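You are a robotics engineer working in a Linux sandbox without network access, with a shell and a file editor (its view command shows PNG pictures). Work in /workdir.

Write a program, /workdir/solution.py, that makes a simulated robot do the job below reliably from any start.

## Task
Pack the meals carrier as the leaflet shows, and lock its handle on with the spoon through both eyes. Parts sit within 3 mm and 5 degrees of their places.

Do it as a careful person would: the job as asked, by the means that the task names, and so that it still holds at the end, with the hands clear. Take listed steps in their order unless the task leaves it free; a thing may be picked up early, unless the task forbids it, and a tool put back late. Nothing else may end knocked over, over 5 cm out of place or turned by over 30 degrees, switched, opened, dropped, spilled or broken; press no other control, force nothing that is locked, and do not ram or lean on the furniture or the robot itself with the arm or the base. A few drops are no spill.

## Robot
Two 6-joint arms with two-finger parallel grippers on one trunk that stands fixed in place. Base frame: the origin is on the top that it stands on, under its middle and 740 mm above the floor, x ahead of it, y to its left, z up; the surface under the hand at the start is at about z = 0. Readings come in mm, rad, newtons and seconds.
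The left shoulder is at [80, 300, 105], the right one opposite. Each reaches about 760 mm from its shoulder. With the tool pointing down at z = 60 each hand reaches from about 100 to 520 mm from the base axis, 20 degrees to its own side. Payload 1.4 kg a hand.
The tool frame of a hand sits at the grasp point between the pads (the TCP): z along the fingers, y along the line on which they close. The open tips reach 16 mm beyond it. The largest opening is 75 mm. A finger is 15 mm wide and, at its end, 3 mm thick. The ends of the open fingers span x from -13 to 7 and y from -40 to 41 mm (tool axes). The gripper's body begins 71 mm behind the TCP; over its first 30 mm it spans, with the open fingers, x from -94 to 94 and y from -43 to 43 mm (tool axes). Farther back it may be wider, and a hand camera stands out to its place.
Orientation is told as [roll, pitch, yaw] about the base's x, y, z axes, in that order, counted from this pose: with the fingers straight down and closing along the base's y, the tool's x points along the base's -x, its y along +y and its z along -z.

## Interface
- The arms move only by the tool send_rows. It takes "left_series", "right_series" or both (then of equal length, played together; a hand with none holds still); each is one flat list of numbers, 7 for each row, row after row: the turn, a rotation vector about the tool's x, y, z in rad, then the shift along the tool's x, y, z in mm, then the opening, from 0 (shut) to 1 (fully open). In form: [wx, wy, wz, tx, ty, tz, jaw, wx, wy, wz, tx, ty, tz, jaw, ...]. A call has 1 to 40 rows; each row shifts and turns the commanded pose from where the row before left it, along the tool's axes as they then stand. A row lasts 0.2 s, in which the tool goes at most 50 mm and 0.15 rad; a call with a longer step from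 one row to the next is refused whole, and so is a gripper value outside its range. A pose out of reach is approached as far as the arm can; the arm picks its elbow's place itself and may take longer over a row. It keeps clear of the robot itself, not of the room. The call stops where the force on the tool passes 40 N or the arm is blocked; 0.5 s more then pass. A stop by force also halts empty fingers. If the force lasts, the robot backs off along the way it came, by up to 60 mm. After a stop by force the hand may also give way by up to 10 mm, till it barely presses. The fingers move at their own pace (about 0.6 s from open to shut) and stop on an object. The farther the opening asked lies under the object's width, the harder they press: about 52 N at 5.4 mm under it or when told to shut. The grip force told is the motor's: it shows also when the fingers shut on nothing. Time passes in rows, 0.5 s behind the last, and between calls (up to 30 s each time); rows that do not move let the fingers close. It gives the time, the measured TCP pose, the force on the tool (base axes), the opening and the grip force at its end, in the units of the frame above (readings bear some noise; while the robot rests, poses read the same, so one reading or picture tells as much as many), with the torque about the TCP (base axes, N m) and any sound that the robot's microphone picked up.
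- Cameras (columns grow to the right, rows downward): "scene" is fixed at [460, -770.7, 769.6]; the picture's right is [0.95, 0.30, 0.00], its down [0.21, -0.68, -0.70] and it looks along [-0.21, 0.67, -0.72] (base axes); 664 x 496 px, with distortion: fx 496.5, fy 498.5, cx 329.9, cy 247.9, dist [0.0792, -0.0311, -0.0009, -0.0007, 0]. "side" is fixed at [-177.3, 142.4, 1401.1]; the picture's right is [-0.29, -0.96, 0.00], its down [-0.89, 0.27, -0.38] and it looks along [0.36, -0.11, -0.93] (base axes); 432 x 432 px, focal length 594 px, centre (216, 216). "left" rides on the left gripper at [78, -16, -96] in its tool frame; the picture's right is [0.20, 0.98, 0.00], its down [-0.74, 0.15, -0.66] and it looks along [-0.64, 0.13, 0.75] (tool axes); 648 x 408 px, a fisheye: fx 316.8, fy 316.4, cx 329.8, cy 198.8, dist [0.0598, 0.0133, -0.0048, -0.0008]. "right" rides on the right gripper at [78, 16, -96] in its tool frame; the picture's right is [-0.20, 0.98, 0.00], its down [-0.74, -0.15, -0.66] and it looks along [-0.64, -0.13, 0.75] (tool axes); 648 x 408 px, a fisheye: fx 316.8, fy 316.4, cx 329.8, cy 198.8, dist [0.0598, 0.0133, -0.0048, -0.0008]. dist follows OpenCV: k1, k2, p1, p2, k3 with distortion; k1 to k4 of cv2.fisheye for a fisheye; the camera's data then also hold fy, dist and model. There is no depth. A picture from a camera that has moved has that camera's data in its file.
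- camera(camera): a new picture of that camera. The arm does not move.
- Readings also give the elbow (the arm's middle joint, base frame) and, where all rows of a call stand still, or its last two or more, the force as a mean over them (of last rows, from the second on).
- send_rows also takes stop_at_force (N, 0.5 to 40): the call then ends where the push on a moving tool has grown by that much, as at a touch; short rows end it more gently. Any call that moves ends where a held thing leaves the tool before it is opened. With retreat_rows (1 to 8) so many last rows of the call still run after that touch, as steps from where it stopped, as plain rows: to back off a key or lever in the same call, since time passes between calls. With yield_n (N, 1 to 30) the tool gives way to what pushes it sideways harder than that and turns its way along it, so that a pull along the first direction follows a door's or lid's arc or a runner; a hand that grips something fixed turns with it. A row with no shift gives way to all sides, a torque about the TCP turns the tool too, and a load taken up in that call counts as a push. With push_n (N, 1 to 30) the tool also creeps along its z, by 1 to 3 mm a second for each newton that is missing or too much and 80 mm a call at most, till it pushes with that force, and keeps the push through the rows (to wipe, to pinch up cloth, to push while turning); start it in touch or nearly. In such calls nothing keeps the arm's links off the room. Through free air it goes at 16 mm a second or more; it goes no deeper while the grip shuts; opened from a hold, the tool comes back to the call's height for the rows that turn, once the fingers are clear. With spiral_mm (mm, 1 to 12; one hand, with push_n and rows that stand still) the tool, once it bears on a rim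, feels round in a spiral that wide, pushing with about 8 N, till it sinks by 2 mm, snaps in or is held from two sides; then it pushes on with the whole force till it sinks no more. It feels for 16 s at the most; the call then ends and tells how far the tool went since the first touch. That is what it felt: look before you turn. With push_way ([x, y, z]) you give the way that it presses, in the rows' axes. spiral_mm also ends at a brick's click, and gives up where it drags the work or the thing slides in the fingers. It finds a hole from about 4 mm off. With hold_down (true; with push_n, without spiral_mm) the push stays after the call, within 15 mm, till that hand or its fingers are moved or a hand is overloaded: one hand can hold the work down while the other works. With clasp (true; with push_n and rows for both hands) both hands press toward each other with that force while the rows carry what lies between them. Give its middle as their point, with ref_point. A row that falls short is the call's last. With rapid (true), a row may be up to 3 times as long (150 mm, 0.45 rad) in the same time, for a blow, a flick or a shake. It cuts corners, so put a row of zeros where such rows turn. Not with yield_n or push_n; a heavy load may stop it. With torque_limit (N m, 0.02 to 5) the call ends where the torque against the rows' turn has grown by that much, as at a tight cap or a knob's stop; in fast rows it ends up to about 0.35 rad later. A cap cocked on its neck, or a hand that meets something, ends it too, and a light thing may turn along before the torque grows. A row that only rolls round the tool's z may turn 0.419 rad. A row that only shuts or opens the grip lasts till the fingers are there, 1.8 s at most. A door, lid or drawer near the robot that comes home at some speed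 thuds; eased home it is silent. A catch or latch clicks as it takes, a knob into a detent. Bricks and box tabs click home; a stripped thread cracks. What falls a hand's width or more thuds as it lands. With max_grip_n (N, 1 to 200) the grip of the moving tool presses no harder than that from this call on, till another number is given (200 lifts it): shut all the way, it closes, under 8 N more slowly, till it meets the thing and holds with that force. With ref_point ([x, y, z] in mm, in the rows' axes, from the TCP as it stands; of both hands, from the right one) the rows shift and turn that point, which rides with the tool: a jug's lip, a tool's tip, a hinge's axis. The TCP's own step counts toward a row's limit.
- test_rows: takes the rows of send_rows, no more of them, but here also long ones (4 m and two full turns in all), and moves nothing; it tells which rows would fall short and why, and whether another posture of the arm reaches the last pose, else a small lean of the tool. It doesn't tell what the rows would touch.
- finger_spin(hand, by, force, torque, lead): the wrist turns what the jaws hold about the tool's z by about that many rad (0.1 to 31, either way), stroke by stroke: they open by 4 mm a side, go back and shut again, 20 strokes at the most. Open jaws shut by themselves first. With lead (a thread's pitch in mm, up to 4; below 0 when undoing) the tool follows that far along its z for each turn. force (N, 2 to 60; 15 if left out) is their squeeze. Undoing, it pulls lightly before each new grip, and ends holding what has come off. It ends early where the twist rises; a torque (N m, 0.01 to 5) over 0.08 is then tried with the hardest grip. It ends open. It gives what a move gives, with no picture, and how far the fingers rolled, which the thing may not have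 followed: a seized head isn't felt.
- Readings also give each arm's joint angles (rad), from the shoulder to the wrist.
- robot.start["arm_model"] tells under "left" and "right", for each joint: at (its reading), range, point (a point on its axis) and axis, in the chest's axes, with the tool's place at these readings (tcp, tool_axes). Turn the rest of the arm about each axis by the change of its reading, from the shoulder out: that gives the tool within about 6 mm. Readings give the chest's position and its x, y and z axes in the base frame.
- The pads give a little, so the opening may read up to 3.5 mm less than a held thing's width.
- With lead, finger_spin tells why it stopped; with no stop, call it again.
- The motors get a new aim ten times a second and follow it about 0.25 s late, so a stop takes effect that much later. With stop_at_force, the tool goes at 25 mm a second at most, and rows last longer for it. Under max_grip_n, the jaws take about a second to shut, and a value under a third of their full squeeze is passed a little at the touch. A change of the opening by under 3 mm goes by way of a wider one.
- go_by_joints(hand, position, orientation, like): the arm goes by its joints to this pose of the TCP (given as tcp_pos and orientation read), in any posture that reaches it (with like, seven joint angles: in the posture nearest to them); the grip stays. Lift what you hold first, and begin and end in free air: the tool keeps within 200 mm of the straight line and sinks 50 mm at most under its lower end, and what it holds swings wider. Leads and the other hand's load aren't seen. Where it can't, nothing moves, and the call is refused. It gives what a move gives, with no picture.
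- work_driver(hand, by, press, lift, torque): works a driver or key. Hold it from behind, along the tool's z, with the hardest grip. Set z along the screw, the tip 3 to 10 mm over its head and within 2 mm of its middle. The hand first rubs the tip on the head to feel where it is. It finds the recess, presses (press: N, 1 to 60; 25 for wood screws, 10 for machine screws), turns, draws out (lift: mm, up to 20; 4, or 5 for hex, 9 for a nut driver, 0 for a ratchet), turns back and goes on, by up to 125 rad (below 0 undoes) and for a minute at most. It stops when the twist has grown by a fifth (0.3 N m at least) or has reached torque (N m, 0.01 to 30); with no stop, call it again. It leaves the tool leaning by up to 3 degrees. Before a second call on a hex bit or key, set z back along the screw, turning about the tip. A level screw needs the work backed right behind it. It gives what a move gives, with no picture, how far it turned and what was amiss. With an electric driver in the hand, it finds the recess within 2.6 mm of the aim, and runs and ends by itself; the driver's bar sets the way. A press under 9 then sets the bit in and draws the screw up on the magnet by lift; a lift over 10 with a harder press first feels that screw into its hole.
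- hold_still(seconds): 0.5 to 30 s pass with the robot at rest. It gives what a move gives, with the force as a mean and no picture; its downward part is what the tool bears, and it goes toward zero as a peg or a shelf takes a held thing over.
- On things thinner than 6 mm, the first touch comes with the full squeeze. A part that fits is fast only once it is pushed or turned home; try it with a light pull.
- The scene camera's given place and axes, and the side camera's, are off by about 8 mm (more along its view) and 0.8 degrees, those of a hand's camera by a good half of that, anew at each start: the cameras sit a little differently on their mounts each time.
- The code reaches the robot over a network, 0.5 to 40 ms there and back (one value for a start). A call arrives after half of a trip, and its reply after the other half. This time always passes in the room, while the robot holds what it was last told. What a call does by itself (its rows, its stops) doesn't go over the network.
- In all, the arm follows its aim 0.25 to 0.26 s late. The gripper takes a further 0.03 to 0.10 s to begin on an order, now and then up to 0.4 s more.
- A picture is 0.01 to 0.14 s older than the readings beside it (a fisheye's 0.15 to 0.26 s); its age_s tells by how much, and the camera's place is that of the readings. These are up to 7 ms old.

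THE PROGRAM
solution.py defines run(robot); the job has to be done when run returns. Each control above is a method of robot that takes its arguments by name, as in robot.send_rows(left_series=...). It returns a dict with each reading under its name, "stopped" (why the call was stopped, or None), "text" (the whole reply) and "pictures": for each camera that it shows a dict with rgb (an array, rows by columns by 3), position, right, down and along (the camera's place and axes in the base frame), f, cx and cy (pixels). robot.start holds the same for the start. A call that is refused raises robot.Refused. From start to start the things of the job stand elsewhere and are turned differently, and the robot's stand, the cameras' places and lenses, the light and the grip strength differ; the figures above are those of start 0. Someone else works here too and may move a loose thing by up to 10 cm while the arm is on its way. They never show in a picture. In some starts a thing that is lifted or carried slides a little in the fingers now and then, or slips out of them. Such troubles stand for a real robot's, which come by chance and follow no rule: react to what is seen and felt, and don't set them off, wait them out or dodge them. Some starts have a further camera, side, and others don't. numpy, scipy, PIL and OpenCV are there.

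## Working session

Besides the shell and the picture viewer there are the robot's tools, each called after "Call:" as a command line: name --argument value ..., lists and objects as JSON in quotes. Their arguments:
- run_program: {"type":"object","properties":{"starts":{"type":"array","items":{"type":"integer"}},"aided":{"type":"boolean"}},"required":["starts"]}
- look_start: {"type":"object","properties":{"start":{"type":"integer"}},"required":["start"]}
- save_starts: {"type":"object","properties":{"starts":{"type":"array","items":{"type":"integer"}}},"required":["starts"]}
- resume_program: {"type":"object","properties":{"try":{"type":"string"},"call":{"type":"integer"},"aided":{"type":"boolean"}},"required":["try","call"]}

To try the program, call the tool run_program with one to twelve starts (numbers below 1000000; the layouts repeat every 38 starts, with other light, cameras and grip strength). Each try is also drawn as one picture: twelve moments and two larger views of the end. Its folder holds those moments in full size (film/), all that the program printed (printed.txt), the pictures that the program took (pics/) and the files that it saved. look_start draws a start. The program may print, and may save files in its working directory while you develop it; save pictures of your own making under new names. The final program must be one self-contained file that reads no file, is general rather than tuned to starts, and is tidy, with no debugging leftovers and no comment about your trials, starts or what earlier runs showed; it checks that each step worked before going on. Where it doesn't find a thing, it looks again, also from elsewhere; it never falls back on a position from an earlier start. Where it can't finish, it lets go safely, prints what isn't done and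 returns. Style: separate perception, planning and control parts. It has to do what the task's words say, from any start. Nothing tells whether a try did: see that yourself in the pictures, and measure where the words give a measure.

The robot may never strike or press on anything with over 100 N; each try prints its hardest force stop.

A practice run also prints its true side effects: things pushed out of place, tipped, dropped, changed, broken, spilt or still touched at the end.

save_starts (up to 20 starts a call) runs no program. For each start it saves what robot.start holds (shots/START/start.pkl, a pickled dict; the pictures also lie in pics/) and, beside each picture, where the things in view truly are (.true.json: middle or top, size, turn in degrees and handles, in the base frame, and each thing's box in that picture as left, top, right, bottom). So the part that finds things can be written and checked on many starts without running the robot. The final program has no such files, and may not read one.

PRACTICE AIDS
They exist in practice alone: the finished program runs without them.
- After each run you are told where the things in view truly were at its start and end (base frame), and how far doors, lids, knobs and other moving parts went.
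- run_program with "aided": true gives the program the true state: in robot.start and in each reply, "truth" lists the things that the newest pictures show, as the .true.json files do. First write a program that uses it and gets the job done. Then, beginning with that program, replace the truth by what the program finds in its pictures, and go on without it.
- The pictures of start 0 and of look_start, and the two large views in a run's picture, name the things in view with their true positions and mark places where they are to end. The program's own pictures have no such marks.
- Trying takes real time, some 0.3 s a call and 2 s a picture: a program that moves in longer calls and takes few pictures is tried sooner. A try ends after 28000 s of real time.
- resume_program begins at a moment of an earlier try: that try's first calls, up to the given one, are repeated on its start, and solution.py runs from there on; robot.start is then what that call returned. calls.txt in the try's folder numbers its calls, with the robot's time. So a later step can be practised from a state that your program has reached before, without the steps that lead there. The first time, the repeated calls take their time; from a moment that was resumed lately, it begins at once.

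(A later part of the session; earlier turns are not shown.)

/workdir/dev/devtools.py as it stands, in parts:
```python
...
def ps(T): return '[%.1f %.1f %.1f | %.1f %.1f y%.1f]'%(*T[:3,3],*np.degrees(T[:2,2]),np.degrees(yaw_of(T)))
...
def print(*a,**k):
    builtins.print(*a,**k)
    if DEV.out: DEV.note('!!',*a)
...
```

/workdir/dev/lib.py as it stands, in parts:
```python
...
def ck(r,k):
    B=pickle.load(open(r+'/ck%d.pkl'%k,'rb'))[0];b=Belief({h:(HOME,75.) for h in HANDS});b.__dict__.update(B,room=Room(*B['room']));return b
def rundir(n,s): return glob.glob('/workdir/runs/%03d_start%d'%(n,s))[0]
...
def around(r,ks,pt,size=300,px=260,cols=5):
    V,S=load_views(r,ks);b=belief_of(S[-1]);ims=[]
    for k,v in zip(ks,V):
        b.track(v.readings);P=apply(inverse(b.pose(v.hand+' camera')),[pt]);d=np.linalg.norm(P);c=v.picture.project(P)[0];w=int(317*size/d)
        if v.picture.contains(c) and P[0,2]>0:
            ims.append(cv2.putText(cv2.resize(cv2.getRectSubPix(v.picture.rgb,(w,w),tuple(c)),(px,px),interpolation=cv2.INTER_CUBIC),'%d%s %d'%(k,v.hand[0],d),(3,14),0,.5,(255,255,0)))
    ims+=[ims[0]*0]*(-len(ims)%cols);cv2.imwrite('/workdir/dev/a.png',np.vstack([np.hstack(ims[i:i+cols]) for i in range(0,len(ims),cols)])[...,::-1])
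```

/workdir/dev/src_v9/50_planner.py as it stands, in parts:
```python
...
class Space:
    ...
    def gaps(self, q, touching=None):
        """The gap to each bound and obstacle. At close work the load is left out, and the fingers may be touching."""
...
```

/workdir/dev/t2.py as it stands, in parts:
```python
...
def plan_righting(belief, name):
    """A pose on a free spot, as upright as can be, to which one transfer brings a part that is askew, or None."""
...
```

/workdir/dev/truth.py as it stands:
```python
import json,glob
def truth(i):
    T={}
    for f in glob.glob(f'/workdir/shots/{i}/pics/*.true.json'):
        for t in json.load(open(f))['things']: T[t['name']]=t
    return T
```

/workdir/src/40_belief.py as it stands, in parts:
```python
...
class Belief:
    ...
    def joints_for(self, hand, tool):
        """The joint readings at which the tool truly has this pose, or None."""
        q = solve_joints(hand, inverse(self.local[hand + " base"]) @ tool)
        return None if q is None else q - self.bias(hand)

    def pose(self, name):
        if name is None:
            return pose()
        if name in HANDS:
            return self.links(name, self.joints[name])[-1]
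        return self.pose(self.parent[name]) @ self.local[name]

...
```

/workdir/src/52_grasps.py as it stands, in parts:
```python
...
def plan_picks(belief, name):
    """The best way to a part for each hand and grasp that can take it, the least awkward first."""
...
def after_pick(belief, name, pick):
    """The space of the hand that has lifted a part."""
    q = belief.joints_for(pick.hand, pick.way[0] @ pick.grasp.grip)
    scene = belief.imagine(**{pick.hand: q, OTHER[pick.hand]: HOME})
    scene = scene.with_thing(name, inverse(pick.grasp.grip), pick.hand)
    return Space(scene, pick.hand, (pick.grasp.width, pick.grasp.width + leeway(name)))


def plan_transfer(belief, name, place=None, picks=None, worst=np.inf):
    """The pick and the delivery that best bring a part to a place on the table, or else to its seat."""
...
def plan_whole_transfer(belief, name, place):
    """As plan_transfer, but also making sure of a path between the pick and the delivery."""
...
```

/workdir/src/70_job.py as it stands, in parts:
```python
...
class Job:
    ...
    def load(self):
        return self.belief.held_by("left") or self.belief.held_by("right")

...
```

Call:
run_program --starts '[107,168,169,170,171,172,173,174,175,176,177,178]' --aided true

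```text
start 107: the program ran to its end; ended at 1422 s after 939 calls; force stops 0; side effects: none; picture: runs/027_start107/film.png
truly, at the start (base frame, mm): carrier frame middle [183.0, 339.0, 111.0], turned 161.0 degrees; boiled rice tin middle [148.0, 479.0, 24.0], turned -106.0 degrees; dal tin middle [124.0, 132.0, 24.0], turned 146.0 degrees; chicken curry tin middle [310.0, 638.0, 24.0], turned 169.0 degrees; empty tin middle [171.0, -60.0, 24.0], turned 14.0 degrees; pickle cup middle [345.0, 255.0, 14.0], turned 38.0 degrees; carrier lid middle [517.0, 579.0, 12.0], turned -93.0 degrees; carrier handle middle [386.0, 386.0, 30.0], turned -120.0 degrees; locking spoon middle [455.0, 85.0, 24.0], turned -66.0 degrees; dough roll middle [170.0, -440.0, 37.0], turned -90.0 degrees; steel saucer middle [170.0, -440.0, 6.0], turned -90.0 degrees; spoon rest middle [454.0, 87.0, 12.0], turned -66.0 degrees
truly, at the end (base frame, mm): carrier frame middle [324.0, 43.0, 110.0], turned 74.0 degrees; boiled rice tin middle [325.0, 42.0, 29.0], turned 104.0 degrees; dal tin middle [325.0, 43.0, 71.0], turned 100.0 degrees; chicken curry tin middle [326.0, 43.0, 113.0], turned 45.0 degrees; empty tin middle [326.0, 43.0, 155.0], turned 18.0 degrees; pickle cup middle [326.0, 42.0, 149.0], turned 84.0 degrees; carrier lid middle [326.0, 42.0, 185.0], turned -94.0 degrees; carrier handle middle [324.0, 43.0, 227.0], turned -106.0 degrees; locking spoon middle [319.0, 25.0, 201.0], turned -106.0 degrees; dough roll middle [170.0, -440.0, 37.0], turned -90.0 degrees; steel saucer middle [170.0, -440.0, 6.0], turned -90.0 degrees; spoon rest middle [454.0, 87.0, 12.0], turned -66.0 degrees; leaflet middle [661.0, 279.0, 133.0], turned -96.0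 degrees
Setback: the frame does not show where it should be
DROP empty tin t=764 row 2/12 [190.  12. 155.]
Setback: dropped
REPLY t=898.4 None {'heard': 'thud'}
DROP cup t=898 row 11/32 [323.  96. 258.]
Setback: dropped
DROP lid t=1016 row 4/29 [558. 442. 144.]
Setback: dropped
REPLY t=1135.1 None {'heard': 'thud'}
DROP handle t=1135 row 10/21 [347. 165. 267.]
Setback: dropped
The carrier is packed and locked.
END t=1422 real 2382 cpu 407 pics 247 calls 939

start 168: the program ran to its end; ended at 891 s after 614 calls; force stops 0; side effects: none; picture: runs/027_start168/film.png
truly, at the start (base frame, mm): carrier frame middle [388.0, 271.0, 110.0], turned -89.0 degrees; boiled rice tin middle [234.0, 376.0, 24.0], turned 168.0 degrees; dal tin middle [166.0, 93.0, 24.0], turned 172.0 degrees; chicken curry tin middle [161.0, 528.0, 24.0], turned -37.0 degrees; empty tin middle [224.0, -172.0, 24.0], turned 94.0 degrees; pickle cup middle [304.0, 114.0, 14.0], turned -58.0 degrees; carrier lid middle [378.0, 638.0, 12.0], turned 81.0 degrees; carrier handle middle [412.0, 442.0, 30.0], turned -102.0 degrees; locking spoon middle [443.0, -13.0, 24.0], turned -83.0 degrees; dough roll middle [170.0, -440.0, 37.0], turned -90.0 degrees; steel saucer middle [170.0, -440.0, 6.0], turned -90.0 degrees; spoon rest middle [443.0, -11.0, 12.0], turned -83.0 degrees; leaflet middle [644.0, 228.0, 133.0], turned -88.0 degrees
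truly, at the end (base frame, mm): carrier frame middle [422.0, 179.0, 110.0], turned -135.0 degrees; boiled rice tin middle [423.0, 179.0, 29.0], turned 102.0 degrees; dal tin middle [423.0, 179.0, 71.0], turned -75.0 degrees; chicken curry tin middle [423.0, 179.0, 113.0], turned -122.0 degrees; empty tin middle [422.0, 178.0, 155.0], turned 169.0 degrees; pickle cup middle [423.0, 179.0, 149.0], turned -94.0 degrees; carrier lid middle [423.0, 177.0, 185.0], turned -54.0 degrees; carrier handle middle [159.0, 546.0, 36.0], turned 115.0 degrees; locking spoon middle [443.0, -13.0, 24.0], turned -83.0 degrees; dough roll middle [170.0, -440.0, 37.0], turned -90.0 degrees; steel saucer middle [170.0, -440.0, 6.0], turned -90.0 degrees; leaflet middle [644.0, 228.0, 133.0], turned -88.0 degrees
DROP lid t=553 row 9/24 [462. 402. 243.]
Setback: dropped
REPLY t=659.7 None {'heard': 'thud'}
DROP handle t=659 row 15/21 [415. 183. 247.]
Setback: dropped
Setback: the fingers did not close on the handle
Setback: the handle is not in the frame
Setback: no hand can bring the handle to its place
Setback: no hand can bring the handle to its place
Setback: no hand can bring the handle to its place
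Setback: no hand can bring the handle to its place
Setback: no hand can bring the handle to its place
Setback: no hand can bring the handle to its place
Setback: no hand can bring the handle to its place
Not packed: handle, spoon
END t=891 real 1740 cpu 276 pics 159 calls 614

start 169: the program ran to its end; ended at 698 s after 566 calls; force stops 0; side effects: none; picture: runs/027_start169/film.png
truly, at the start (base frame, mm): carrier frame middle [306.0, 156.0, 110.0], turned -127.0 degrees; boiled rice tin middle [210.0, 336.0, 24.0], turned 4.0 degrees; dal tin middle [317.0, -2.0, 24.0], turned 91.0 degrees; chicken curry tin middle [179.0, 508.0, 24.0], turned 176.0 degrees; empty tin middle [155.0, -88.0, 24.0], turned 23.0 degrees; pickle cup middle [439.0, 226.0, 14.0], turned 66.0 degrees; carrier lid middle [563.0, 560.0, 12.0], turned -4.0 degrees; carrier handle middle [376.0, 383.0, 30.0], turned -114.0 degrees; locking spoon middle [438.0, -30.0, 24.0], turned -95.0 degrees; leaflet middle [601.0, 147.0, 133.0], turned -91.0 degrees; spoon rest middle [438.0, -28.0, 12.0], turned -95.0 degrees; steel saucer middle [170.0, -540.0, 6.0], turned -90.0 degrees
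truly, at the end (base frame, mm): carrier frame middle [316.0, 162.0, 110.0], turned -125.0 degrees; boiled rice tin middle [316.0, 162.0, 29.0], turned 4.0 degrees; dal tin middle [316.0, 163.0, 71.0], turned 107.0 degrees; chicken curry tin middle [318.0, 163.0, 113.0], turned 150.0 degrees; empty tin middle [317.0, 161.0, 155.0], turned 151.0 degrees; pickle cup middle [317.0, 162.0, 149.0], turned 91.0 degrees; carrier lid middle [317.0, 161.0, 185.0], turned -68.0 degrees; carrier handle middle [316.0, 162.0, 227.0], turned -124.0 degrees; locking spoon middle [438.0, -30.0, 24.0], turned -95.0 degrees; leaflet middle [601.0, 147.0, 133.0], turned -91.0 degrees; dough roll middle [170.0, -540.0, 37.0], turned -90.0 degrees; steel saucer middle [170.0, -540.0, 6.0], turned -90.0 degrees; spoon rest middle [438.0, -28.0, 12.0], turned -95.0 degrees
Setback: the empty tin does not show where it should be
REPLY t=606.1 None {'heard': 'thud'}
DROP handle t=606 row 9/17 [357. 200. 249.]
Setback: dropped
Setback: no hand can bring the spoon to its place
Setback: no hand can bring the spoon to its place
Setback: no hand can bring the spoon to its place
Setback: no hand can bring the spoon to its place
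Setback: no hand can bring the spoon to its place
Setback: no hand can bring the spoon to its place
Setback: no hand can bring the spoon to its place
Setback: no hand can bring the spoon to its place
Setback: no hand can bring the spoon to its place
Setback: no hand can bring the spoon to its place
Not packed: spoon
END t=698 real 1328 cpu 141 pics 137 calls 566

start 170: the program ran to its end; ended at 1493 s after 1086 calls; force stops 0; side effects: none; picture: runs/027_start170/film.png
truly, at the start (base frame, mm): carrier frame middle [219.0, -2.0, 110.0], turned 32.0 degrees; boiled rice tin middle [224.0, 165.0, 24.0], turned -94.0 degrees; dal tin middle [267.0, -205.0, 24.0], turned -136.0 degrees; chicken curry tin middle [266.0, 330.0, 24.0], turned -43.0 degrees; empty tin middle [355.0, -400.0, 24.0], turned -178.0 degrees; pickle cup middle [396.0, -140.0, 14.0], turned 117.0 degrees; carrier lid middle [445.0, 379.0, 12.0], turned 27.0 degrees; carrier handle middle [426.0, 54.0, 30.0], turned -136.0 degrees; locking spoon middle [486.0, -214.0, 24.0], turned -91.0 degrees; spoon rest middle [486.0, -212.0, 12.0], turned -91.0 degrees; leaflet middle [636.0, -2.0, 133.0], turned -90.0 degrees
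truly, at the end (base frame, mm): carrier frame middle [233.0, 153.0, 110.0], turned 74.0 degrees; boiled rice tin middle [233.0, 153.0, 29.0], turned -137.0 degrees; dal tin middle [233.0, 154.0, 71.0], turned -81.0 degrees; chicken curry tin middle [232.0, 154.0, 113.0], turned -180.0 degrees; empty tin middle [232.0, 153.0, 155.0], turned -59.0 degrees; pickle cup middle [233.0, 152.0, 149.0], turned 164.0 degrees; carrier lid middle [233.0, 153.0, 185.0], turned 3.0 degrees; carrier handle middle [233.0, 152.0, 227.0], turned -105.0 degrees; locking spoon middle [228.0, 137.0, 201.0], turned -106.0 degrees; spoon rest middle [486.0, -212.0, 12.0], turned -91.0 degrees
Setback: something is in the way of the left hand
Setback: the rice tin has moved
REPLY t=541.3 stopped in row 2 (right hand): the held thing left the tool; the commanded pose is now the measured one {'stopped in row 2 (right hand)': 'the held thing left the tool; the commanded pose is now the measured one'}
Setback: the right arm stopped: stopped in row 2 (right hand): the held thing left the tool; the commanded pose is now the measured one
REPLY t=612.8 None {'heard': 'thud'}
DROP empty tin t=612 row 3/28 [ 421. -312.  126.]
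Setback: dropped
REPLY t=740.4 None {'heard': 'thud'}
DROP cup t=740 row 4/18 [345. -32. 190.]
Setback: dropped
REPLY t=829.4 None {'heard': 'thud'}
DROP lid t=829 row 9/20 [349. 213. 273.]
Setback: dropped
REPLY t=936.8 None {'heard': 'thud'}
DROP handle t=936 row 15/22 [252. 134. 254.]
Setback: dropped
REPLY t=1053.2 stopped in row 8 (left hand): the held thing left the tool; the commanded pose is now the measured one {'stopped in row 8 (left hand)': 'the held thing left the tool; the commanded pose is now the measured one'}
Setback: the left arm stopped: stopped in row 8 (left hand): the held thing left the tool; the commanded pose is now the measured one
REPLY t=1101.9 stopped in row 12 (left hand): the held thing left the tool; the commanded pose is now the measured one {'stopped in row 12 (left hand)': 'the held thing left the tool; the commanded pose is now the measured one'}
Setback: the left arm stopped: stopped in row 12 (left hand): the held thing left the tool; the commanded pose is now the measured one
Setback: the spoon does not sit right
The carrier is packed and locked.
END t=1493 real 2549 cpu 341 pics 270 calls 1086

start 171: the program ran to its end; ended at 1276 s after 909 calls; force stops 0; side effects: carrier handle was dropped, not set down; carrier top was dropped, not set down; carrier lid was dropped, not set down; picture: runs/027_start171/film.png
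truly, at the start (base frame, mm): carrier frame middle [229.0, 165.0, 110.0], turned 13.0 degrees; boiled rice tin middle [273.0, 333.0, 24.0], turned 97.0 degrees; dal tin middle [85.0, 111.0, 24.0], turned -85.0 degrees; chicken curry tin middle [188.0, 487.0, 24.0], turned -166.0 degrees; empty tin middle [291.0, -9.0, 24.0], turned 34.0 degrees; pickle cup middle [395.0, 118.0, 14.0], turned 57.0 degrees; carrier lid middle [538.0, 494.0, 12.0], turned -43.0 degrees; carrier handle middle [411.0, 275.0, 30.0], turned -107.0 degrees; locking spoon middle [440.0, -122.0, 24.0], turned -102.0 degrees; spoon rest middle [440.0, -120.0, 12.0], turned -102.0 degrees; leaflet middle [623.0, 165.0, 133.0], turned -99.0 degrees; steel saucer middle [170.0, -540.0, 6.0], turned -90.0 degrees
truly, at the end (base frame, mm): carrier frame middle [250.0, 159.0, 110.0], turned 87.0 degrees; boiled rice tin middle [248.0, 160.0, 29.0], turned 154.0 degrees; dal tin middle [249.0, 159.0, 71.0], turned -68.0 degrees; chicken curry tin middle [249.0, 159.0, 113.0], turned 71.0 degrees; empty tin middle [249.0, 158.0, 155.0], turned 78.0 degrees; pickle cup middle [250.0, 159.0, 149.0], turned 57.0 degrees; carrier lid middle [250.0, 159.0, 185.0], turned -50.0 degrees; carrier handle middle [251.0, 158.0, 227.0], turned -93.0 degrees; locking spoon middle [250.0, 141.0, 201.0], turned -93.0 degrees; spoon rest middle [440.0, -120.0, 12.0], turned -102.0 degrees; leaflet middle [623.0, 165.0, 133.0], turned -99.0 degrees; dough roll middle [170.0, -540.0, 37.0], turned -90.0 degrees; steel saucer middle [170.0, -540.0, 6.0], turned -90.0 degrees
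Setback: not found: rice tin
REPLY t=544.6 None {'heard': 'thud'}
DROP empty tin t=544 row 9/16 [136. 137. 161.]
Setback: dropped
REPLY t=638.4 None {'heard': 'thud'}
DROP cup t=638 row 5/18 [359.  82. 203.]
Setback: dropped
REPLY t=745.4 None {'heard': 'thud'}
DROP lid t=745 row 14/24 [360. 172. 249.]
Setback: dropped
Setback: the lid does not show where it should be
Setback: the lid does not show where it should be
Setback: the lid does not show where it should be
DROP handle t=987 row 4/16 [363. 202. 206.]
Setback: dropped
The carrier is packed and locked.
END t=1276 real 2161 cpu 285 pics 236 calls 909

start 172: the program ran to its end; ended at 1284 s after 935 calls; force stops 0; side effects: carrier handle was dropped, not set down; carrier lid was dropped, not set down; carrier top was dropped, not set down; picture: runs/027_start172/film.png
truly, at the start (base frame, mm): carrier frame middle [270.0, 11.0, 110.0], turned -15.0 degrees; boiled rice tin middle [297.0, 156.0, 24.0], turned -86.0 degrees; dal tin middle [193.0, -153.0, 24.0], turned -109.0 degrees; chicken curry tin middle [280.0, 309.0, 24.0], turned 132.0 degrees; empty tin middle [273.0, -372.0, 24.0], turned 159.0 degrees; pickle cup middle [442.0, 19.0, 14.0], turned 44.0 degrees; carrier lid middle [434.0, 368.0, 12.0], turned -173.0 degrees; carrier handle middle [453.0, 147.0, 30.0], turned -93.0 degrees; locking spoon middle [367.0, -181.0, 24.0], turned -92.0 degrees; spoon rest middle [367.0, -179.0, 12.0], turned -92.0 degrees; leaflet middle [628.0, 14.0, 133.0], turned -90.0 degrees
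truly, at the end (base frame, mm): carrier frame middle [180.0, 99.0, 110.0], turned 78.0 degrees; boiled rice tin middle [180.0, 99.0, 29.0], turned -37.0 degrees; dal tin middle [181.0, 100.0, 71.0], turned -111.0 degrees; chicken curry tin middle [181.0, 99.0, 113.0], turned 59.0 degrees; empty tin middle [180.0, 98.0, 155.0], turned 175.0 degrees; pickle cup middle [180.0, 99.0, 149.0], turned 49.0 degrees; carrier lid middle [180.0, 98.0, 185.0], turned 122.0 degrees; carrier handle middle [179.0, 99.0, 227.0], turned -103.0 degrees; locking spoon middle [176.0, 82.0, 201.0], turned -103.0 degrees; spoon rest middle [367.0, -179.0, 12.0], turned -92.0 degrees
Setback: the dal tin does not sit right
REPLY t=461.4 None {'heard': 'thud'}
DROP empty tin t=461 row 18/25 [299.  61. 168.]
Setback: dropped
REPLY t=593.5 stopped in row 2 (right hand): the held thing left the tool; the commanded pose is now the measured one {'stopped in row 2 (right hand)': 'the held thing left the tool; the commanded pose is now the measured one'}
Setback: the right arm stopped: stopped in row 2 (right hand): the held thing left the tool; the commanded pose is now the measured one
DROP cup t=618 row 4/19 [350.  79. 146.]
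Setback: dropped
REPLY t=704.1 None {'heard': 'thud'}
DROP lid t=704 row 5/21 [404. 215. 195.]
Setback: dropped
REPLY t=750.5 stopped in row 2 (left hand): the held thing left the tool; the commanded pose is now the measured one {'stopped in row 2 (left hand)': 'the held thing left the tool; the commanded pose is now the measured one'}
Setback: the left arm stopped: stopped in row 2 (left hand): the held thing left the tool; the commanded pose is now the measured one
DROP handle t=834 row 9/17 [232.  92. 246.]
Setback: dropped
REPLY t=1036.0 stopped in row 22 (left hand): the arm was blocked; the commanded pose is now the measured one {'stopped in row 22 (left hand)': 'the arm was blocked; the commanded pose is now the measured one'}
Setback: the left arm stopped: stopped in row 22 (left hand): the arm was blocked; the commanded pose is now the measured one
Setback: the spoon does not sit right
The carrier is packed and locked.
END t=1284 real 2163 cpu 238 pics 231 calls 935

start 173: the program ran to its end; ended at 846 s after 643 calls; force stops 0; side effects: none; picture: runs/027_start173/film.png
truly, at the start (base frame, mm): carrier frame middle [195.0, 69.0, 110.0], turned 146.0 degrees; boiled rice tin middle [384.0, 227.0, 24.0], turned -103.0 degrees; dal tin middle [210.0, -96.0, 24.0], turned -67.0 degrees; chicken curry tin middle [224.0, 415.0, 24.0], turned -107.0 degrees; empty tin middle [297.0, -363.0, 24.0], turned -164.0 degrees; pickle cup middle [354.0, -23.0, 14.0], turned 113.0 degrees; carrier lid middle [589.0, 360.0, 12.0], turned -127.0 degrees; carrier handle middle [394.0, 94.0, 30.0], turned -178.0 degrees; locking spoon middle [455.0, -176.0, 24.0], turned -107.0 degrees; spoon rest middle [456.0, -174.0, 12.0], turned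 -107.0 degrees; leaflet middle [650.0, 7.0, 133.0], turned -95.0 degrees; dough roll middle [170.0, -640.0, 37.0], turned -90.0 degrees; steel saucer middle [170.0, -640.0, 6.0], turned -90.0 degrees
truly, at the end (base frame, mm): carrier frame middle [231.0, 140.0, 110.0], turned -120.0 degrees; boiled rice tin middle [231.0, 140.0, 29.0], turned -23.0 degrees; dal tin middle [231.0, 140.0, 71.0], turned -46.0 degrees; chicken curry tin middle [231.0, 140.0, 113.0], turned 143.0 degrees; empty tin middle [230.0, 139.0, 155.0], turned -93.0 degrees; pickle cup middle [232.0, 139.0, 149.0], turned 103.0 degrees; carrier lid middle [231.0, 139.0, 185.0], turned -167.0 degrees; carrier handle middle [233.0, 140.0, 227.0], turned -120.0 degrees; locking spoon middle [375.0, -135.0, 2.0], turned -132.0 degrees; spoon rest middle [456.0, -174.0, 12.0], turned -107.0 degrees
DROP frame t=124 row 6/11 [197.  82.  89.]
Setback: dropped
REPLY t=671.5 None {'heard': 'thud'}
DROP handle t=671 row 7/16 [293. 108. 247.]
Setback: dropped
REPLY t=779.5 None {'heard': 'thud'}
DROP spoon t=779 row 6/30 [ 337. -139.  154.]
Setback: dropped
Setback: no hand can bring the spoon to its place
Setback: no hand can bring the spoon to its place
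Setback: no hand can bring the spoon to its place
Setback: no hand can bring the spoon to its place
Setback: no hand can bring the spoon to its place
Setback: no hand can bring the spoon to its place
Setback: no hand can bring the spoon to its place
Setback: no hand can bring the spoon to its place
Setback: no hand can bring the spoon to its place
Not packed: spoon
END t=846 real 1602 cpu 197 pics 160 calls 643

start 174: the program ran to its end; ended at 1244 s after 911 calls; force stops 0; side effects: none; picture: runs/027_start174/film.png
truly, at the start (base frame, mm): carrier frame middle [281.0, 83.0, 110.0], turned -43.0 degrees; boiled rice tin middle [256.0, 244.0, 24.0], turned -75.0 degrees; dal tin middle [155.0, -108.0, 24.0], turned 69.0 degrees; chicken curry tin middle [240.0, 403.0, 24.0], turned -159.0 degrees; empty tin middle [211.0, -334.0, 24.0], turned 137.0 degrees; pickle cup middle [303.0, -202.0, 14.0], turned 40.0 degrees; carrier lid middle [460.0, 428.0, 12.0], turned 1.0 degrees; carrier handle middle [433.0, 264.0, 30.0], turned -69.0 degrees; locking spoon middle [441.0, -211.0, 24.0], turned -63.0 degrees; spoon rest middle [440.0, -209.0, 12.0], turned -63.0 degrees; leaflet middle [628.0, 6.0, 133.0], turned -92.0 degrees; dough roll middle [170.0, -640.0, 37.0], turned -90.0 degrees; steel saucer middle [170.0, -640.0, 6.0], turned -90.0 degrees
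truly, at the end (base frame, mm): carrier frame middle [351.0, 77.0, 110.0], turned 60.0 degrees; boiled rice tin middle [352.0, 76.0, 29.0], turned 153.0 degrees; dal tin middle [352.0, 77.0, 71.0], turned 78.0 degrees; chicken curry tin middle [352.0, 76.0, 113.0], turned 61.0 degrees; empty tin middle [352.0, 76.0, 155.0], turned -165.0 degrees; pickle cup middle [352.0, 76.0, 150.0], turned 46.0 degrees; carrier lid middle [409.0, 175.0, 14.0], turned -37.0 degrees; carrier handle middle [434.0, 265.0, 30.0], turned -68.0 degrees; locking spoon middle [441.0, -211.0, 24.0], turned -63.0 degrees; spoon rest middle [440.0, -209.0, 12.0], turned -63.0 degrees
REPLY t=513.4 None {'heard': 'thud'}
DROP empty tin t=513 row 18/29 [220.  27. 148.]
Setback: dropped
REPLY t=691.6 None {'heard': 'thud'}
DROP cup t=691 row 9/16 [352.  53. 237.]
Setback: dropped
REPLY t=902.0 None {'heard': 'thud'}
DROP lid t=902 row 16/21 [353.  77. 239.]
Setback: dropped
Setback: the fingers did not close on the lid
Setback: the fingers did not close on the lid
Setback: the fingers did not close on the lid
Setback: the fingers did not close on the lid
Setback: the fingers did not close on the lid
Setback: the fingers did not close on the lid
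Setback: the fingers did not close on the lid
Setback: the fingers did not close on the lid
Setback: the fingers did not close on the lid
Not packed: lid, handle, spoon
END t=1244 real 1923 cpu 227 pics 198 calls 911

start 175: the program ran to its end; ended at 1192 s after 852 calls; force stops 0; side effects: none; picture: runs/027_start175/film.png
truly, at the start (base frame, mm): carrier frame middle [150.0, -6.0, 110.0], turned 21.0 degrees; boiled rice tin middle [241.0, 154.0, 24.0], turned -87.0 degrees; dal tin middle [177.0, -197.0, 24.0], turned 74.0 degrees; chicken curry tin middle [254.0, 284.0, 24.0], turned -175.0 degrees; empty tin middle [222.0, -358.0, 24.0], turned -43.0 degrees; pickle cup middle [326.0, 44.0, 14.0], turned -41.0 degrees; carrier lid middle [395.0, 440.0, 12.0], turned -140.0 degrees; carrier handle middle [427.0, -73.0, 30.0], turned -14.0 degrees; locking spoon middle [415.0, -247.0, 24.0], turned -64.0 degrees; spoon rest middle [414.0, -245.0, 12.0], turned -64.0 degrees; leaflet middle [624.0, -98.0, 133.0], turned -91.0 degrees
truly, at the end (base frame, mm): carrier frame middle [191.0, 118.0, 110.0], turned 79.0 degrees; boiled rice tin middle [191.0, 117.0, 29.0], turned 0.0 degrees; dal tin middle [191.0, 118.0, 71.0], turned 73.0 degrees; chicken curry tin middle [191.0, 117.0, 113.0], turned 123.0 degrees; empty tin middle [191.0, 117.0, 155.0], turned 17.0 degrees; pickle cup middle [191.0, 119.0, 149.0], turned -12.0 degrees; carrier lid middle [192.0, 117.0, 185.0], turned 118.0 degrees; carrier handle middle [192.0, 119.0, 227.0], turned -102.0 degrees; locking spoon middle [187.0, 100.0, 201.0], turned -101.0 degrees; spoon rest middle [414.0, -245.0, 12.0], turned -64.0 degrees; leaflet middle [624.0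, -98.0, 133.0], turned -91.0 degrees
DROP frame t=176 row 4/13 [215.  59.  92.]
Setback: dropped
DROP handle t=764 row 9/24 [356.  58. 257.]
Setback: dropped
Setback: the handle has yet to be seen upright
REPLY t=989.0 None {'heard': 'thud'}
DROP spoon t=989 row 13/24 [130. -80. 144.]
Setback: dropped
The carrier is packed and locked.
END t=1192 real 2040 cpu 321 pics 211 calls 852

start 176: the program ran to its end; ended at 1112 s after 747 calls; force stops 0; side effects: none; picture: runs/027_start176/film.png
truly, at the start (base frame, mm): carrier frame middle [232.0, -46.0, 110.0], turned -71.0 degrees; boiled rice tin middle [285.0, 164.0, 24.0], turned 97.0 degrees; dal tin middle [262.0, -196.0, 24.0], turned -82.0 degrees; chicken curry tin middle [270.0, 346.0, 24.0], turned -176.0 degrees; empty tin middle [186.0, -360.0, 24.0], turned 3.0 degrees; pickle cup middle [398.0, -132.0, 14.0], turned 111.0 degrees; carrier lid middle [439.0, 370.0, 12.0], turned -127.0 degrees; carrier handle middle [416.0, 151.0, 30.0], turned -79.0 degrees; locking spoon middle [384.0, -323.0, 24.0], turned -89.0 degrees; spoon rest middle [383.0, -321.0, 12.0], turned -89.0 degrees; leaflet middle [588.0, -41.0, 133.0], turned -90.0 degrees
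truly, at the end (base frame, mm): carrier frame middle [330.0, 32.0, 110.0], turned -109.0 degrees; boiled rice tin middle [330.0, 34.0, 29.0], turned 76.0 degrees; dal tin middle [330.0, 33.0, 71.0], turned -21.0 degrees; chicken curry tin middle [331.0, 32.0, 113.0], turned 86.0 degrees; empty tin middle [329.0, 31.0, 155.0], turned 112.0 degrees; pickle cup middle [329.0, 32.0, 150.0], turned 152.0 degrees; carrier lid middle [435.0, 280.0, 12.0], turned -110.0 degrees; carrier handle middle [414.0, 152.0, 30.0], turned -78.0 degrees; locking spoon middle [384.0, -323.0, 24.0], turned -89.0 degrees; spoon rest middle [383.0, -321.0, 12.0], turned -89.0 degrees; leaflet middle [588.0, -41.0, 133.0], turned -90.0 degrees
REPLY t=558.7 None {'heard': 'thud'}
DROP lid t=558 row 15/21 [336.  34. 241.]
Setback: dropped
Setback: the fingers did not close on the lid
Setback: the fingers did not close on the lid
Setback: the fingers did not close on the lid
Setback: the fingers did not close on the lid
Setback: the fingers did not close on the lid
Setback: the lid is not in the frame
Setback: the fingers did not close on the lid
Setback: the fingers did not close on the lid
Setback: the fingers did not close on the lid
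Not packed: lid, handle, spoon
END t=1112 real 1939 cpu 296 pics 184 calls 747

start 177: the program ran to its end; ended at 1265 s after 867 calls; force stops 0; side effects: none; picture: runs/027_start177/film.png
truly, at the start (base frame, mm): carrier frame middle [226.0, 5.0, 110.0], turned -133.0 degrees; boiled rice tin middle [209.0, 172.0, 24.0], turned -70.0 degrees; dal tin middle [344.0, -154.0, 24.0], turned 3.0 degrees; chicken curry tin middle [277.0, 384.0, 24.0], turned -163.0 degrees; empty tin middle [339.0, -407.0, 24.0], turned 113.0 degrees; pickle cup middle [191.0, -344.0, 14.0], turned 96.0 degrees; carrier lid middle [498.0, 342.0, 12.0], turned -162.0 degrees; carrier handle middle [420.0, 146.0, 30.0], turned -117.0 degrees; locking spoon middle [452.0, -199.0, 24.0], turned -102.0 degrees; spoon rest middle [453.0, -197.0, 12.0], turned -102.0 degrees; leaflet middle [628.0, -67.0, 133.0], turned -98.0 degrees
truly, at the end (base frame, mm): carrier frame middle [290.0, 50.0, 110.0], turned -118.0 degrees; boiled rice tin middle [289.0, 51.0, 29.0], turned -47.0 degrees; dal tin middle [289.0, 50.0, 71.0], turned 74.0 degrees; chicken curry tin middle [289.0, 49.0, 113.0], turned 80.0 degrees; empty tin middle [289.0, 50.0, 155.0], turned -175.0 degrees; pickle cup middle [289.0, 51.0, 149.0], turned 17.0 degrees; carrier lid middle [290.0, 50.0, 185.0], turned 161.0 degrees; carrier handle middle [290.0, 51.0, 227.0], turned -118.0 degrees; locking spoon middle [218.0, -142.0, 2.0], turned -141.0 degrees; spoon rest middle [453.0, -197.0, 12.0], turned -102.0 degrees
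REPLY t=290.2 stopped in row 2 (right hand): the held thing left the tool; the commanded pose is now the measured one {'stopped in row 2 (right hand)': 'the held thing left the tool; the commanded pose is now the measured one'}
Setback: the right arm stopped: stopped in row 2 (right hand): the held thing left the tool; the commanded pose is now the measured one
REPLY t=317.1 stopped in row 13 (right hand): the held thing left the tool; the commanded pose is now the measured one {'heard': 'thud', 'stopped in row 13 (right hand)': 'the held thing left the tool; the commanded pose is now the measured one'}
Setback: the right arm stopped: stopped in row 13 (right hand): the held thing left the tool; the commanded pose is now the measured one
REPLY t=572.0 None {'heard': 'thud'}
DROP cup t=572 row 4/10 [ 265. -464.   81.]
Setback: dropped
Setback: the cup has yet to be seen upright
REPLY t=852.7 None {'heard': 'thud'}
DROP handle t=852 row 14/19 [290.  49. 240.]
Setback: dropped
Setback: the handle is not in the frame
Setback: the handle does not show where it should be
REPLY t=1201.8 None {'heard': 'thud'}
DROP spoon t=1201 row 14/21 [ 208. -123.  190.]
Setback: dropped
Setback: no hand can bring the spoon to its place
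Setback: no hand can bring the spoon to its place
Setback: no hand can bring the spoon to its place
Setback: no hand can bring the spoon to its place
Setback: no hand can bring the spoon to its place
Setback: no hand can bring the spoon to its place
Setback: no hand can bring the spoon to its place
Setback: no hand can bring the spoon to its place
Setback: no hand can bring the spoon to its place
Not packed: spoon
END t=1265 real 2102 cpu 320 pics 223 calls 867

start 178: the program ran to its end; ended at 1005 s after 742 calls; force stops 0; side effects: none; picture: runs/027_start178/film.png
truly, at the start (base frame, mm): carrier frame middle [246.0, 12.0, 110.0], turned -177.0 degrees; boiled rice tin middle [235.0, 184.0, 24.0], turned -142.0 degrees; dal tin middle [189.0, -133.0, 24.0], turned -2.0 degrees; chicken curry tin middle [196.0, 369.0, 24.0], turned -121.0 degrees; empty tin middle [304.0, -367.0, 24.0], turned -124.0 degrees; pickle cup middle [376.0, -103.0, 14.0], turned -136.0 degrees; carrier lid middle [581.0, 302.0, 12.0], turned -13.0 degrees; carrier handle middle [420.0, 117.0, 30.0], turned 175.0 degrees; locking spoon middle [484.0, -183.0, 24.0], turned -104.0 degrees; spoon rest middle [484.0, -181.0, 12.0], turned -104.0 degrees; leaflet middle [655.0, -14.0, 133.0], turned -96.0 degrees
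truly, at the end (base frame, mm): carrier frame middle [309.0, 40.0, 110.0], turned -135.0 degrees; boiled rice tin middle [310.0, 41.0, 29.0], turned -126.0 degrees; dal tin middle [309.0, 41.0, 71.0], turned 12.0 degrees; chicken curry tin middle [309.0, 40.0, 113.0], turned 85.0 degrees; empty tin middle [309.0, 40.0, 155.0], turned -38.0 degrees; pickle cup middle [309.0, 41.0, 149.0], turned 175.0 degrees; carrier lid middle [310.0, 39.0, 185.0], turned -58.0 degrees; carrier handle middle [309.0, 39.0, 227.0], turned -135.0 degrees; locking spoon middle [296.0, 26.0, 201.0], turned -135.0 degrees; spoon rest middle [484.0, -181.0, 12.0], turned -104.0 degrees
REPLY t=516.6 None {'heard': 'thud'}
DROP cup t=516 row 5/16 [355. -49. 258.]
Setback: dropped
REPLY t=694.0 None {'heard': 'thud'}
DROP handle t=694 row 16/25 [337. 111. 263.]
Setback: dropped
REPLY t=799.4 None {'heard': 'thud'}
DROP spoon t=799 row 9/40 [394. -89. 285.]
Setback: dropped
The carrier is packed and locked.
END t=1005 real 1802 cpu 208 pics 182 calls 742
```

```bash
cd /workdir && cp -r src dev/src_v10 && export OMP_NUM_THREADS=1 OPENBLAS_NUM_THREADS=1 && grep -h "TRUE \[(" runs/027_*/trace.txt | cut -c1-170 | uniq -f1 | head -24; cat > dev/t.py <<'E'
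exec(open('/workdir/dev/lib.py').read())
for st,name in ((169,'spoon'),(173,'spoon'),(177,'spoon'),(168,'handle')):
    r=rundir(27,st);n=len(glob.glob(r+'/ck*.pkl'));b=ck(r,n-1)
    P=plan_picks(b,name);print(st,name,b.parent[name],ps(b.pose(name)),'frame',ps(b.pose('frame')),len(P),[(p.hand[0],round(float(p.cost),1)) for p in P[:5]],{p.hand for p in P},plan_transfer(b,name,None,P).cost)
E
python dev/t.py; grep layout runs/027_start169/trace.txt
```

```text
 155 TRUE [('ier frame', [185.0, 340.0, 111.0], 52)] ASKEW [('frame', '[177.4 429.2 44.1 | 4.1 -44.7 y-17.3]', 51)]
 853 TRUE [('er handle', [159.0, 546.0, 36.0], 97)] ASKEW [('handle', '[185.5 562.2 36.4 | -50.5 -26.3 y-64.9]', 96)]
 816 TRUE [('er handle', [395.0, -33.0, 35.0], 98)] ASKEW [('handle', '[367.1 -43.4 36.9 | 53.2 19.8 y-67.0]', 97)]
 897 TRUE [('rrier lid', [423.0, 276.0, 12.0], 180)] ASKEW [('lid', '[423.0 276.1 11.0 | -0.8 -0.3 y72.7]', 0)]
 997 TRUE [('rrier lid', [422.0, 267.0, 12.0], 180)] ASKEW [('lid', '[422.1 266.3 12.0 | -0.4 -0.4 y-148.5]', 0)]
1074 TRUE [('rrier lid', [423.0, 268.0, 12.0], 180)] ASKEW [('lid', '[422.1 267.1 11.7 | -0.4 -0.3 y-47.6]', 0)]
 617 TRUE [('ickle cup', [225.0, -369.0, 23.0], 85)] ASKEW [('cup', '[229.9 -384.2 20.5 | -15.7 54.9 y-169.2]', 85)]
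169 spoon None [465.3 -31.1 -21.6 | 0.1 1.2 y-96.6] frame [316.3 163.0 0.0 | 0.0 0.0 y55.1] 0 [] set() inf
173 spoon None [374.8 -137.6 -22.1 | 1.0 1.1 y-132.0] frame [230.8 138.6 0.0 | 0.0 0.0 y-119.6] 0 [] set() inf
177 spoon None [217.1 -144.0 -23.4 | 0.6 0.6 y-140.9] frame [289.5 48.7 0.0 | -0.0 -0.0 y62.5] 0 [] set() inf
168 handle None [185.5 562.2 36.4 | -50.5 -26.3 y-64.9] frame [421.7 178.8 0.1 | 0.0 0.0 y44.4] 57 [('l', 2.2), ('l', 2.2), ('l', 2.2), ('l', 2.2), ('l', 2.2)] {'left'} 2.628547709156964
  87 layout tot 39.8  [ 2.   1.3  2.1  0.6  3.   1.2  0.4 20. ]
```

```bash
cd /workdir && export OMP_NUM_THREADS=1 OPENBLAS_NUM_THREADS=1 && grep "guess \(spoon\|rest\)\|FOUND" runs/027_start169/trace.txt | head -12 | cut -c1-230; grep "spoon" runs/027_start169/trace.txt | grep '#' | head -8| sed 's/  */ /g'; grep "guess rice" runs/027_start171/trace.txt | awk '{k=$7; sub("m","",k); if (k>0.3 || $6 ~ /\(2[67].,3[23]/) print}'; cat > dev/t.py <<'E'
exec(open('/workdir/dev/lib.py').read())
r=rundir(27,168);n=len(glob.glob(r+'/ck*.pkl'));b=ck(r,n-1);name='handle'
sp=plan_righting(b,name);print(ps(sp));tr=plan_transfer(b,name,sp);p=tr.pick;print(tr.cost,p.grasp.width)
S=after_pick(b,name,p);q0=S.belief.joints[p.hand];q1=b.joints_for(p.hand,tr.delivery[0]@p.grasp.grip);print(q0,q1);print(S.gaps(q0).round(),S.gaps(q1).round())
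s=pickle.load(open(rundir(27,174)+'/s190.pkl','rb'));print(s['truth']['carrier lid'])
E
python dev/t.py
```

```text
  87   guess rest s0.39 (438,-30) m0.64
  87   guess rest s0.36 (435,-30) m0.63
  87   guess rest s0.30 (453,399) m0.00
  87   guess rest s0.29 (516,393) m0.13
  87   guess rest s0.28 (168,-612) m0.29
  87   guess rest s0.26 (573,393) m0.00
  87   guess spoon s0.46 (438,-36) m0.64
  87   guess spoon s0.38 (438,-33) m0.64
  87   guess spoon s0.33 (345,768) m0.00
  87   guess spoon s0.32 (60,-561) m0.00
  87   guess spoon s0.30 (204,753) m0.42
  87   guess spoon s0.30 (420,375) m0.00
 87 #2 l spoon n104 sup 0.80 z2.5 d 11.1/9.6 W[452.2 -44.4 -20.9 | -9.4 2.2 y-96.0] 
 87 #3 r spoon n64 sup 0.88 z2.4 d 14.4/4.8 W[459.2 -35.1 -20.8 | -4.6 1.7 y-96.5] DIST1.0
 87 #6 l spoon n120 sup 0.61 z2.0 d 11.5/1.8 W[461.1 -46.0 -21.4 | 1.8 1.1 y-95.9] DIST1.0
 87 #7 r spoon n29 sup 0.85 z3.0 d 14.4/8.5 W[456.7 -32.8 -21.6 | -3.4 1.8 y-103.7] DIST1.0
 87 #11 r spoon n82 sup 0.85 z2.0 d 0.3/11.0 W[455.8 -31.1 -21.6 | -8.5 2.6 y-96.3] DIST1.0
 201 #28 r spoon n120 sup 0.63 z2.6 d 16.4/7.5 W[468.4 -31.8 -20.4 | -7.3 2.0 y-96.6] DIST1.0
 383 #65 l spoon n43 sup 0.37 z5.9 d 9.1/7.2 W[458.0 -26.4 -24.4 | 7.1 -0.3 y-96.6] 
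  70   guess rice tin s0.50 (273,333) m0.56 t0.88 f-2.31/37
  70   guess rice tin s0.49 (270,336) m0.00
  70   guess rice tin s0.49 (273,336) m0.56 t0.88 f-2.31/37
  70   guess rice tin s0.48 (270,333) m0.00
  70   guess rice tin s0.59 (271,334) m0.00
  70   guess rice tin s0.56 (273,333) m0.00
  70   guess rice tin s0.54 (271,332) m0.00
  70   guess rice tin s0.54 (272,334) m0.56 t0.88 f-2.36/35
 190   guess rice tin s0.52 (273,336) m0.67 t0.89 f-3.16/42
 190   guess rice tin s0.45 (273,336) m0.67 t0.89 f-3.18/42
 190   guess rice tin s0.52 (273,336) m0.67 t0.89 f-3.16/42
 190   guess rice tin s0.45 (273,336) m0.67 t0.89 f-3.16/42
[360.0 620.0 0.0 | 0.0 0.0 y-34.9]
2.700738030548096 16
[-1.93  0.02  2.11  1.31  0.92  1.7 ] [-0.74 -0.07  2.2  -0.01  1.78  0.13]
[ 15. 709. 153. 553.  40.  40.  40.  40.  40.  40.  40.  40.  40.  40.  40.  40.  40. 504. 103.] [ 28. 686. 119. 311.  40.  40.  40.  40.  40.  40.  40.  40.  40.  40.  40.  40.  40. 482. 168.]
{'name': 'carrier lid', 'centre': [409.0, 175.0, 14.0], 'size': [107.0, 107.0, 24.0], 'yaw': -37.0, 'tilt': 2, 'foot_top_z': [-1.0, 28.0]}
```

```bash
cd /workdir && export OMP_NUM_THREADS=1 OPENBLAS_NUM_THREADS=1 && grep "guess \(spoon\|rest\)" runs/027_start169/trace.txt | grep "m0.[5-9]"; cat > dev/t.py <<'E'
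exec(open('/workdir/dev/lib.py').read())
around(rundir(27,169),range(0,18),(438,-30,20),size=260,px=220,cols=6)
a=cv2.imread('dev/a.png')[:440]
around(rundir(27,171),range(0,18),(273,333,24),size=200,px=220,cols=6)
b=cv2.imread('dev/a.png')[:220];cv2.imwrite('dev/a.png',np.vstack([a,b]))
E
python dev/t.py; for f in runs/02[5-7]_*/trace.txt; do awk '/FOUND/{exit} /guess/{n=$3; for(i=1;i<=NF;i++) if ($i ~ /^m0/) {m=substr($i,2)+0; if (m>b[n]) b[n]=m}} END{for (n in b) if (b[n]<0.68) printf "%s %.2f  ",n,b[n]}' $f; done; echo
```

```text
  87   guess rest s0.39 (438,-30) m0.64
  87   guess rest s0.36 (435,-30) m0.63
  87   guess spoon s0.46 (438,-36) m0.64
  87   guess spoon s0.38 (438,-33) m0.64
  87   guess rest s0.41 (438,-30) m0.63
  87   guess rest s0.33 (438,-30) m0.64
  87   guess spoon s0.36 (453,-21) m0.61
  87   guess spoon s0.36 (447,-48) m0.59
rice 0.00  rice 0.63  rest 0.64  rice 0.64  rest 0.64  rice 0.64  rest 0.67  rice 0.62  rice 0.62  rest 0.65  empty 0.63  rice 0.49  frame 0.44  rice 0.56  frame 0.57  empty 0.65  rice 0.65  rice 0.64  rice 0.57  rice 0.00  rice 0.35  rest 0.66  rice 0.67  rest 0.64  spoon 0.64  rest 0.65  rice 0.56  rice 0.64  rice 0.63  
```

View /workdir/dev/a.png

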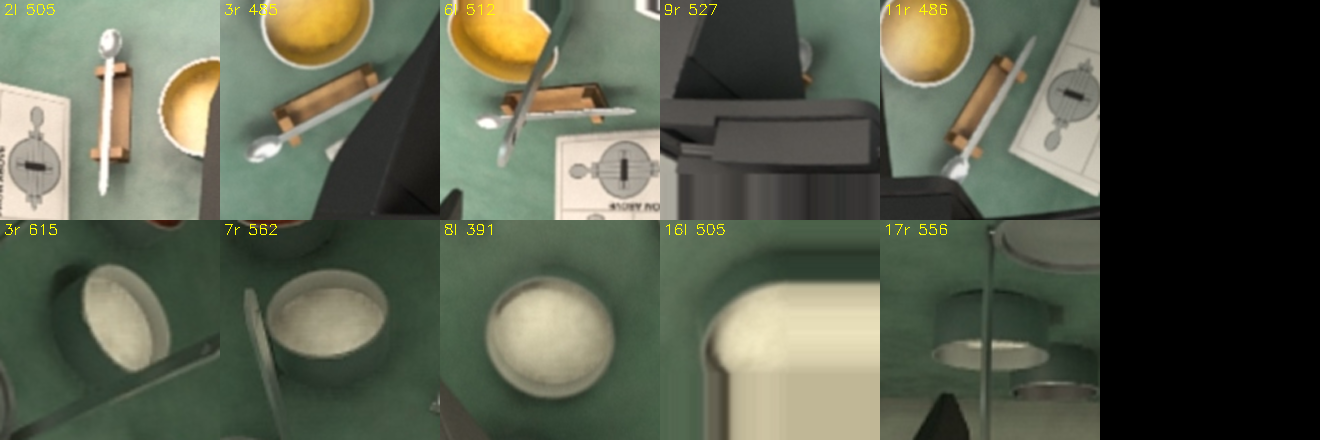

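```bash
cd /workdir && export OMP_NUM_THREADS=1 OPENBLAS_NUM_THREADS=1 && cat > dev/t.py <<'E'
exec(open('/workdir/dev/lib.py').read())
r=rundir(27,168);n=len(glob.glob(r+'/ck*.pkl'));name='handle'
for k in range(n-8,n):
    b=ck(r,k);print(k,b.parent.get(name,'-'),ps(b.local[name]),pickle.load(open(r+'/ck%d.pkl'%k,'rb'))[2]['moves'])
sp=plan_righting(b,name)
t=time.time()
try: print(plan_whole_transfer(b,name,sp).cost)
except Setback as e: print(e)
print(time.time()-t)
E
python dev/t.py | tail -5; W=130 dev/tr 27 168 850 875;  echo; W=130 dev/tr 27 172 1015 1040 1| tail -12; grep -B8 "something is in" runs/027_start170/trace.txt | sed 's/  */ /g' | cut -c1-120; grep -h -B2 "not sit right" runs/027_*/trace.txt | sed 's/  */ /g' | grep SEATED
```

```text
15 None [185.5 562.2 36.4 | -50.5 -26.3 y-64.9] []
16 None [185.5 562.2 36.4 | -50.5 -26.3 y-64.9] []
17 None [185.5 562.2 36.4 | -50.5 -26.3 y-64.9] []
no hand can bring the handle to its place
5.000805616378784
 853 FOUND frame(421,178,44)~0 rice (423,178,-65)~1 dal t(422,178,114)~1 curry(423,178,-85)~0 empty(421,177,74)~0 cup(422,179,-35)
 853 TRUE [('er handle', [159.0, 546.0, 36.0], 97)] ASKEW [('handle', '[185.5 562.2 36.4 | -50.5 -26.3 y-64.9]', 96)]
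 853 ERRAND handle [360.0 620.0 0.0 | 0.0 0.0 y-34.9]
 853 !! Setback: no hand can bring the handle to its place
 853 == ck12 call 612
 853 ERRAND handle [360.0 620.0 0.0 | 0.0 0.0 y-34.9]
 853 !! Setback: no hand can bring the handle to its place
 853 == ck13 call 612
 853 ERRAND handle [360.0 620.0 0.0 | 0.0 0.0 y-34.9]
 853 !! Setback: no hand can bring the handle to its place
 853 == ck14 call 612
 853 ERRAND handle [360.0 620.0 0.0 | 0.0 0.0 y-34.9]
 853 !! Setback: no hand can bring the handle to its place
 853 == ck15 call 612
 853 ERRAND handle [360.0 620.0 0.0 | 0.0 0.0 y-34.9]
 853 !! Setback: no hand can bring the handle to its place
 853 == ck16 call 612
 853 ERRAND handle [360.0 620.0 0.0 | 0.0 0.0 y-34.9]
 853 !! Setback: no hand can bring the handle to its place
 853 == ck17 call 612
 853 ERRAND handle [360.0 620.0 0.0 | 0.0 0.0 y-34.9]
 853 !! Setback: no hand can bring the handle to its place

1020 #193 r handle n43 sup 0.49 z1.8 d 0.4/0.3 [-0.6 0.3 197.1 | -0.1 0.2 y179.8] 
1020 #194 l handle n114 sup 0.36 z2.4 d 0.9/0.9 [0.1 -0.4 197.5 | -0.8 0.5 y-179.8] 
1020 #193 r spoon n87 sup 0.59 z2.2 d 1.3/2.6 [46.8 -0.4 182.0 | 0.5 -2.5 y0.3] 
1020 #194 l spoon n90 sup 0.39 z3.1 d 5.1/6.2 [47.3 -4.5 177.3 | -1.0 6.2 y0.2] 
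1020 gate [-3.3 -1.6 1.1] 5
1030 #195 l lid n35 sup 0.16 z0.9 d 1.3/0.2 [1.8 1.2 174.1 | -0.2 -0.0 y49.8] 
1030 #195 l handle n57 sup 0.30 z2.4 d 3.5/0.5 [1.4 -2.9 196.6 | -0.3 0.5 y179.8] 
1030 #195 l frame n66 sup 0.21 z0.5 d 1.0/0.1 W[181.4 101.6 0.3 | -0.1 0.0 y-102.3] 
1030 #195 l spoon n47 sup 0.37 z1.9 d 2.3/1.5 [49.7 -1.6 179.7 | 0.1 -1.5 y-0.1] 
1036 !! REPLY t=1036.0 stopped in row 22 (left hand): the arm was blocked; the commanded pose is now the measured one {'stopped in
1036 !! Setback: the left arm stopped: stopped in row 22 (left hand): the arm was blocked; the commanded pose is now the measured 
1036 == ck16 call 807
 108 step l 14 S [-0. 0. -1.] miss [-0. 0.6 0.6] turn 3 trim [ 0. 0. -0.]
 108 #15 l rice tin n127 sup 0.89 z3.9 d 58.9/0.2 W[273.4 137.3 -0.2 | 0.0 0.0 y0.0] DIST2.5
 109 step l 14 S [ 0.8 -0.4 -0.4] miss [-0.8 0.4 -0.5] turn 3 trim [ 0. -0. -0.]
 110 step l 14 S [ 0.8 -0.4 -0.4] miss [-0. 0.2 0.2] turn 3 trim [ 0. -0. -0.]
 111 step l 14 S [ 0.8 -0.4 -0.4] miss [ 0.1 0.4 -0. ] turn 5 trim [ 0. -0. -0.]
 112 step l 14 S [ 0.8 -0.4 -0.4] miss [-0.3 -0.6 -0.6] turn 6 trim [ 0. -0. -0.]
 113 step l 14 S [ 0.8 -0.4 -0.4] miss [ 0.2 0.4 -4.7] turn 3 trim [ 0. -0. -0.]
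 114 step l 7 S [-0. 0. -1.] miss [ 0.1 0.4 -11.2] turn 5 trim [-0. 0. 0.]
 114 !! Setback: something is in the way of the left hand
1471 SEATED spoon 1.06 [-15.8 0.0 178.0 | -0.0 0.0 y-179.5] true [-16.8 0.4 201. ] 0 [233.0, 153.0, 110.0] 74.0
 324 SEATED dal tin 2.77 [-0.2 6.3 54.8 | -0.1 -1.1 y99.8] true [ 1.2 -0.8 71. ] 0 [180.0, 99.0, 110.0] 78.0
1260 SEATED spoon 1.37 [16.1 -2.9 178.0 | -0.0 -0.0 y2.0] true [-17.5 0.4 201. ] 0 [180.0, 99.0, 110.0] 78.0
```

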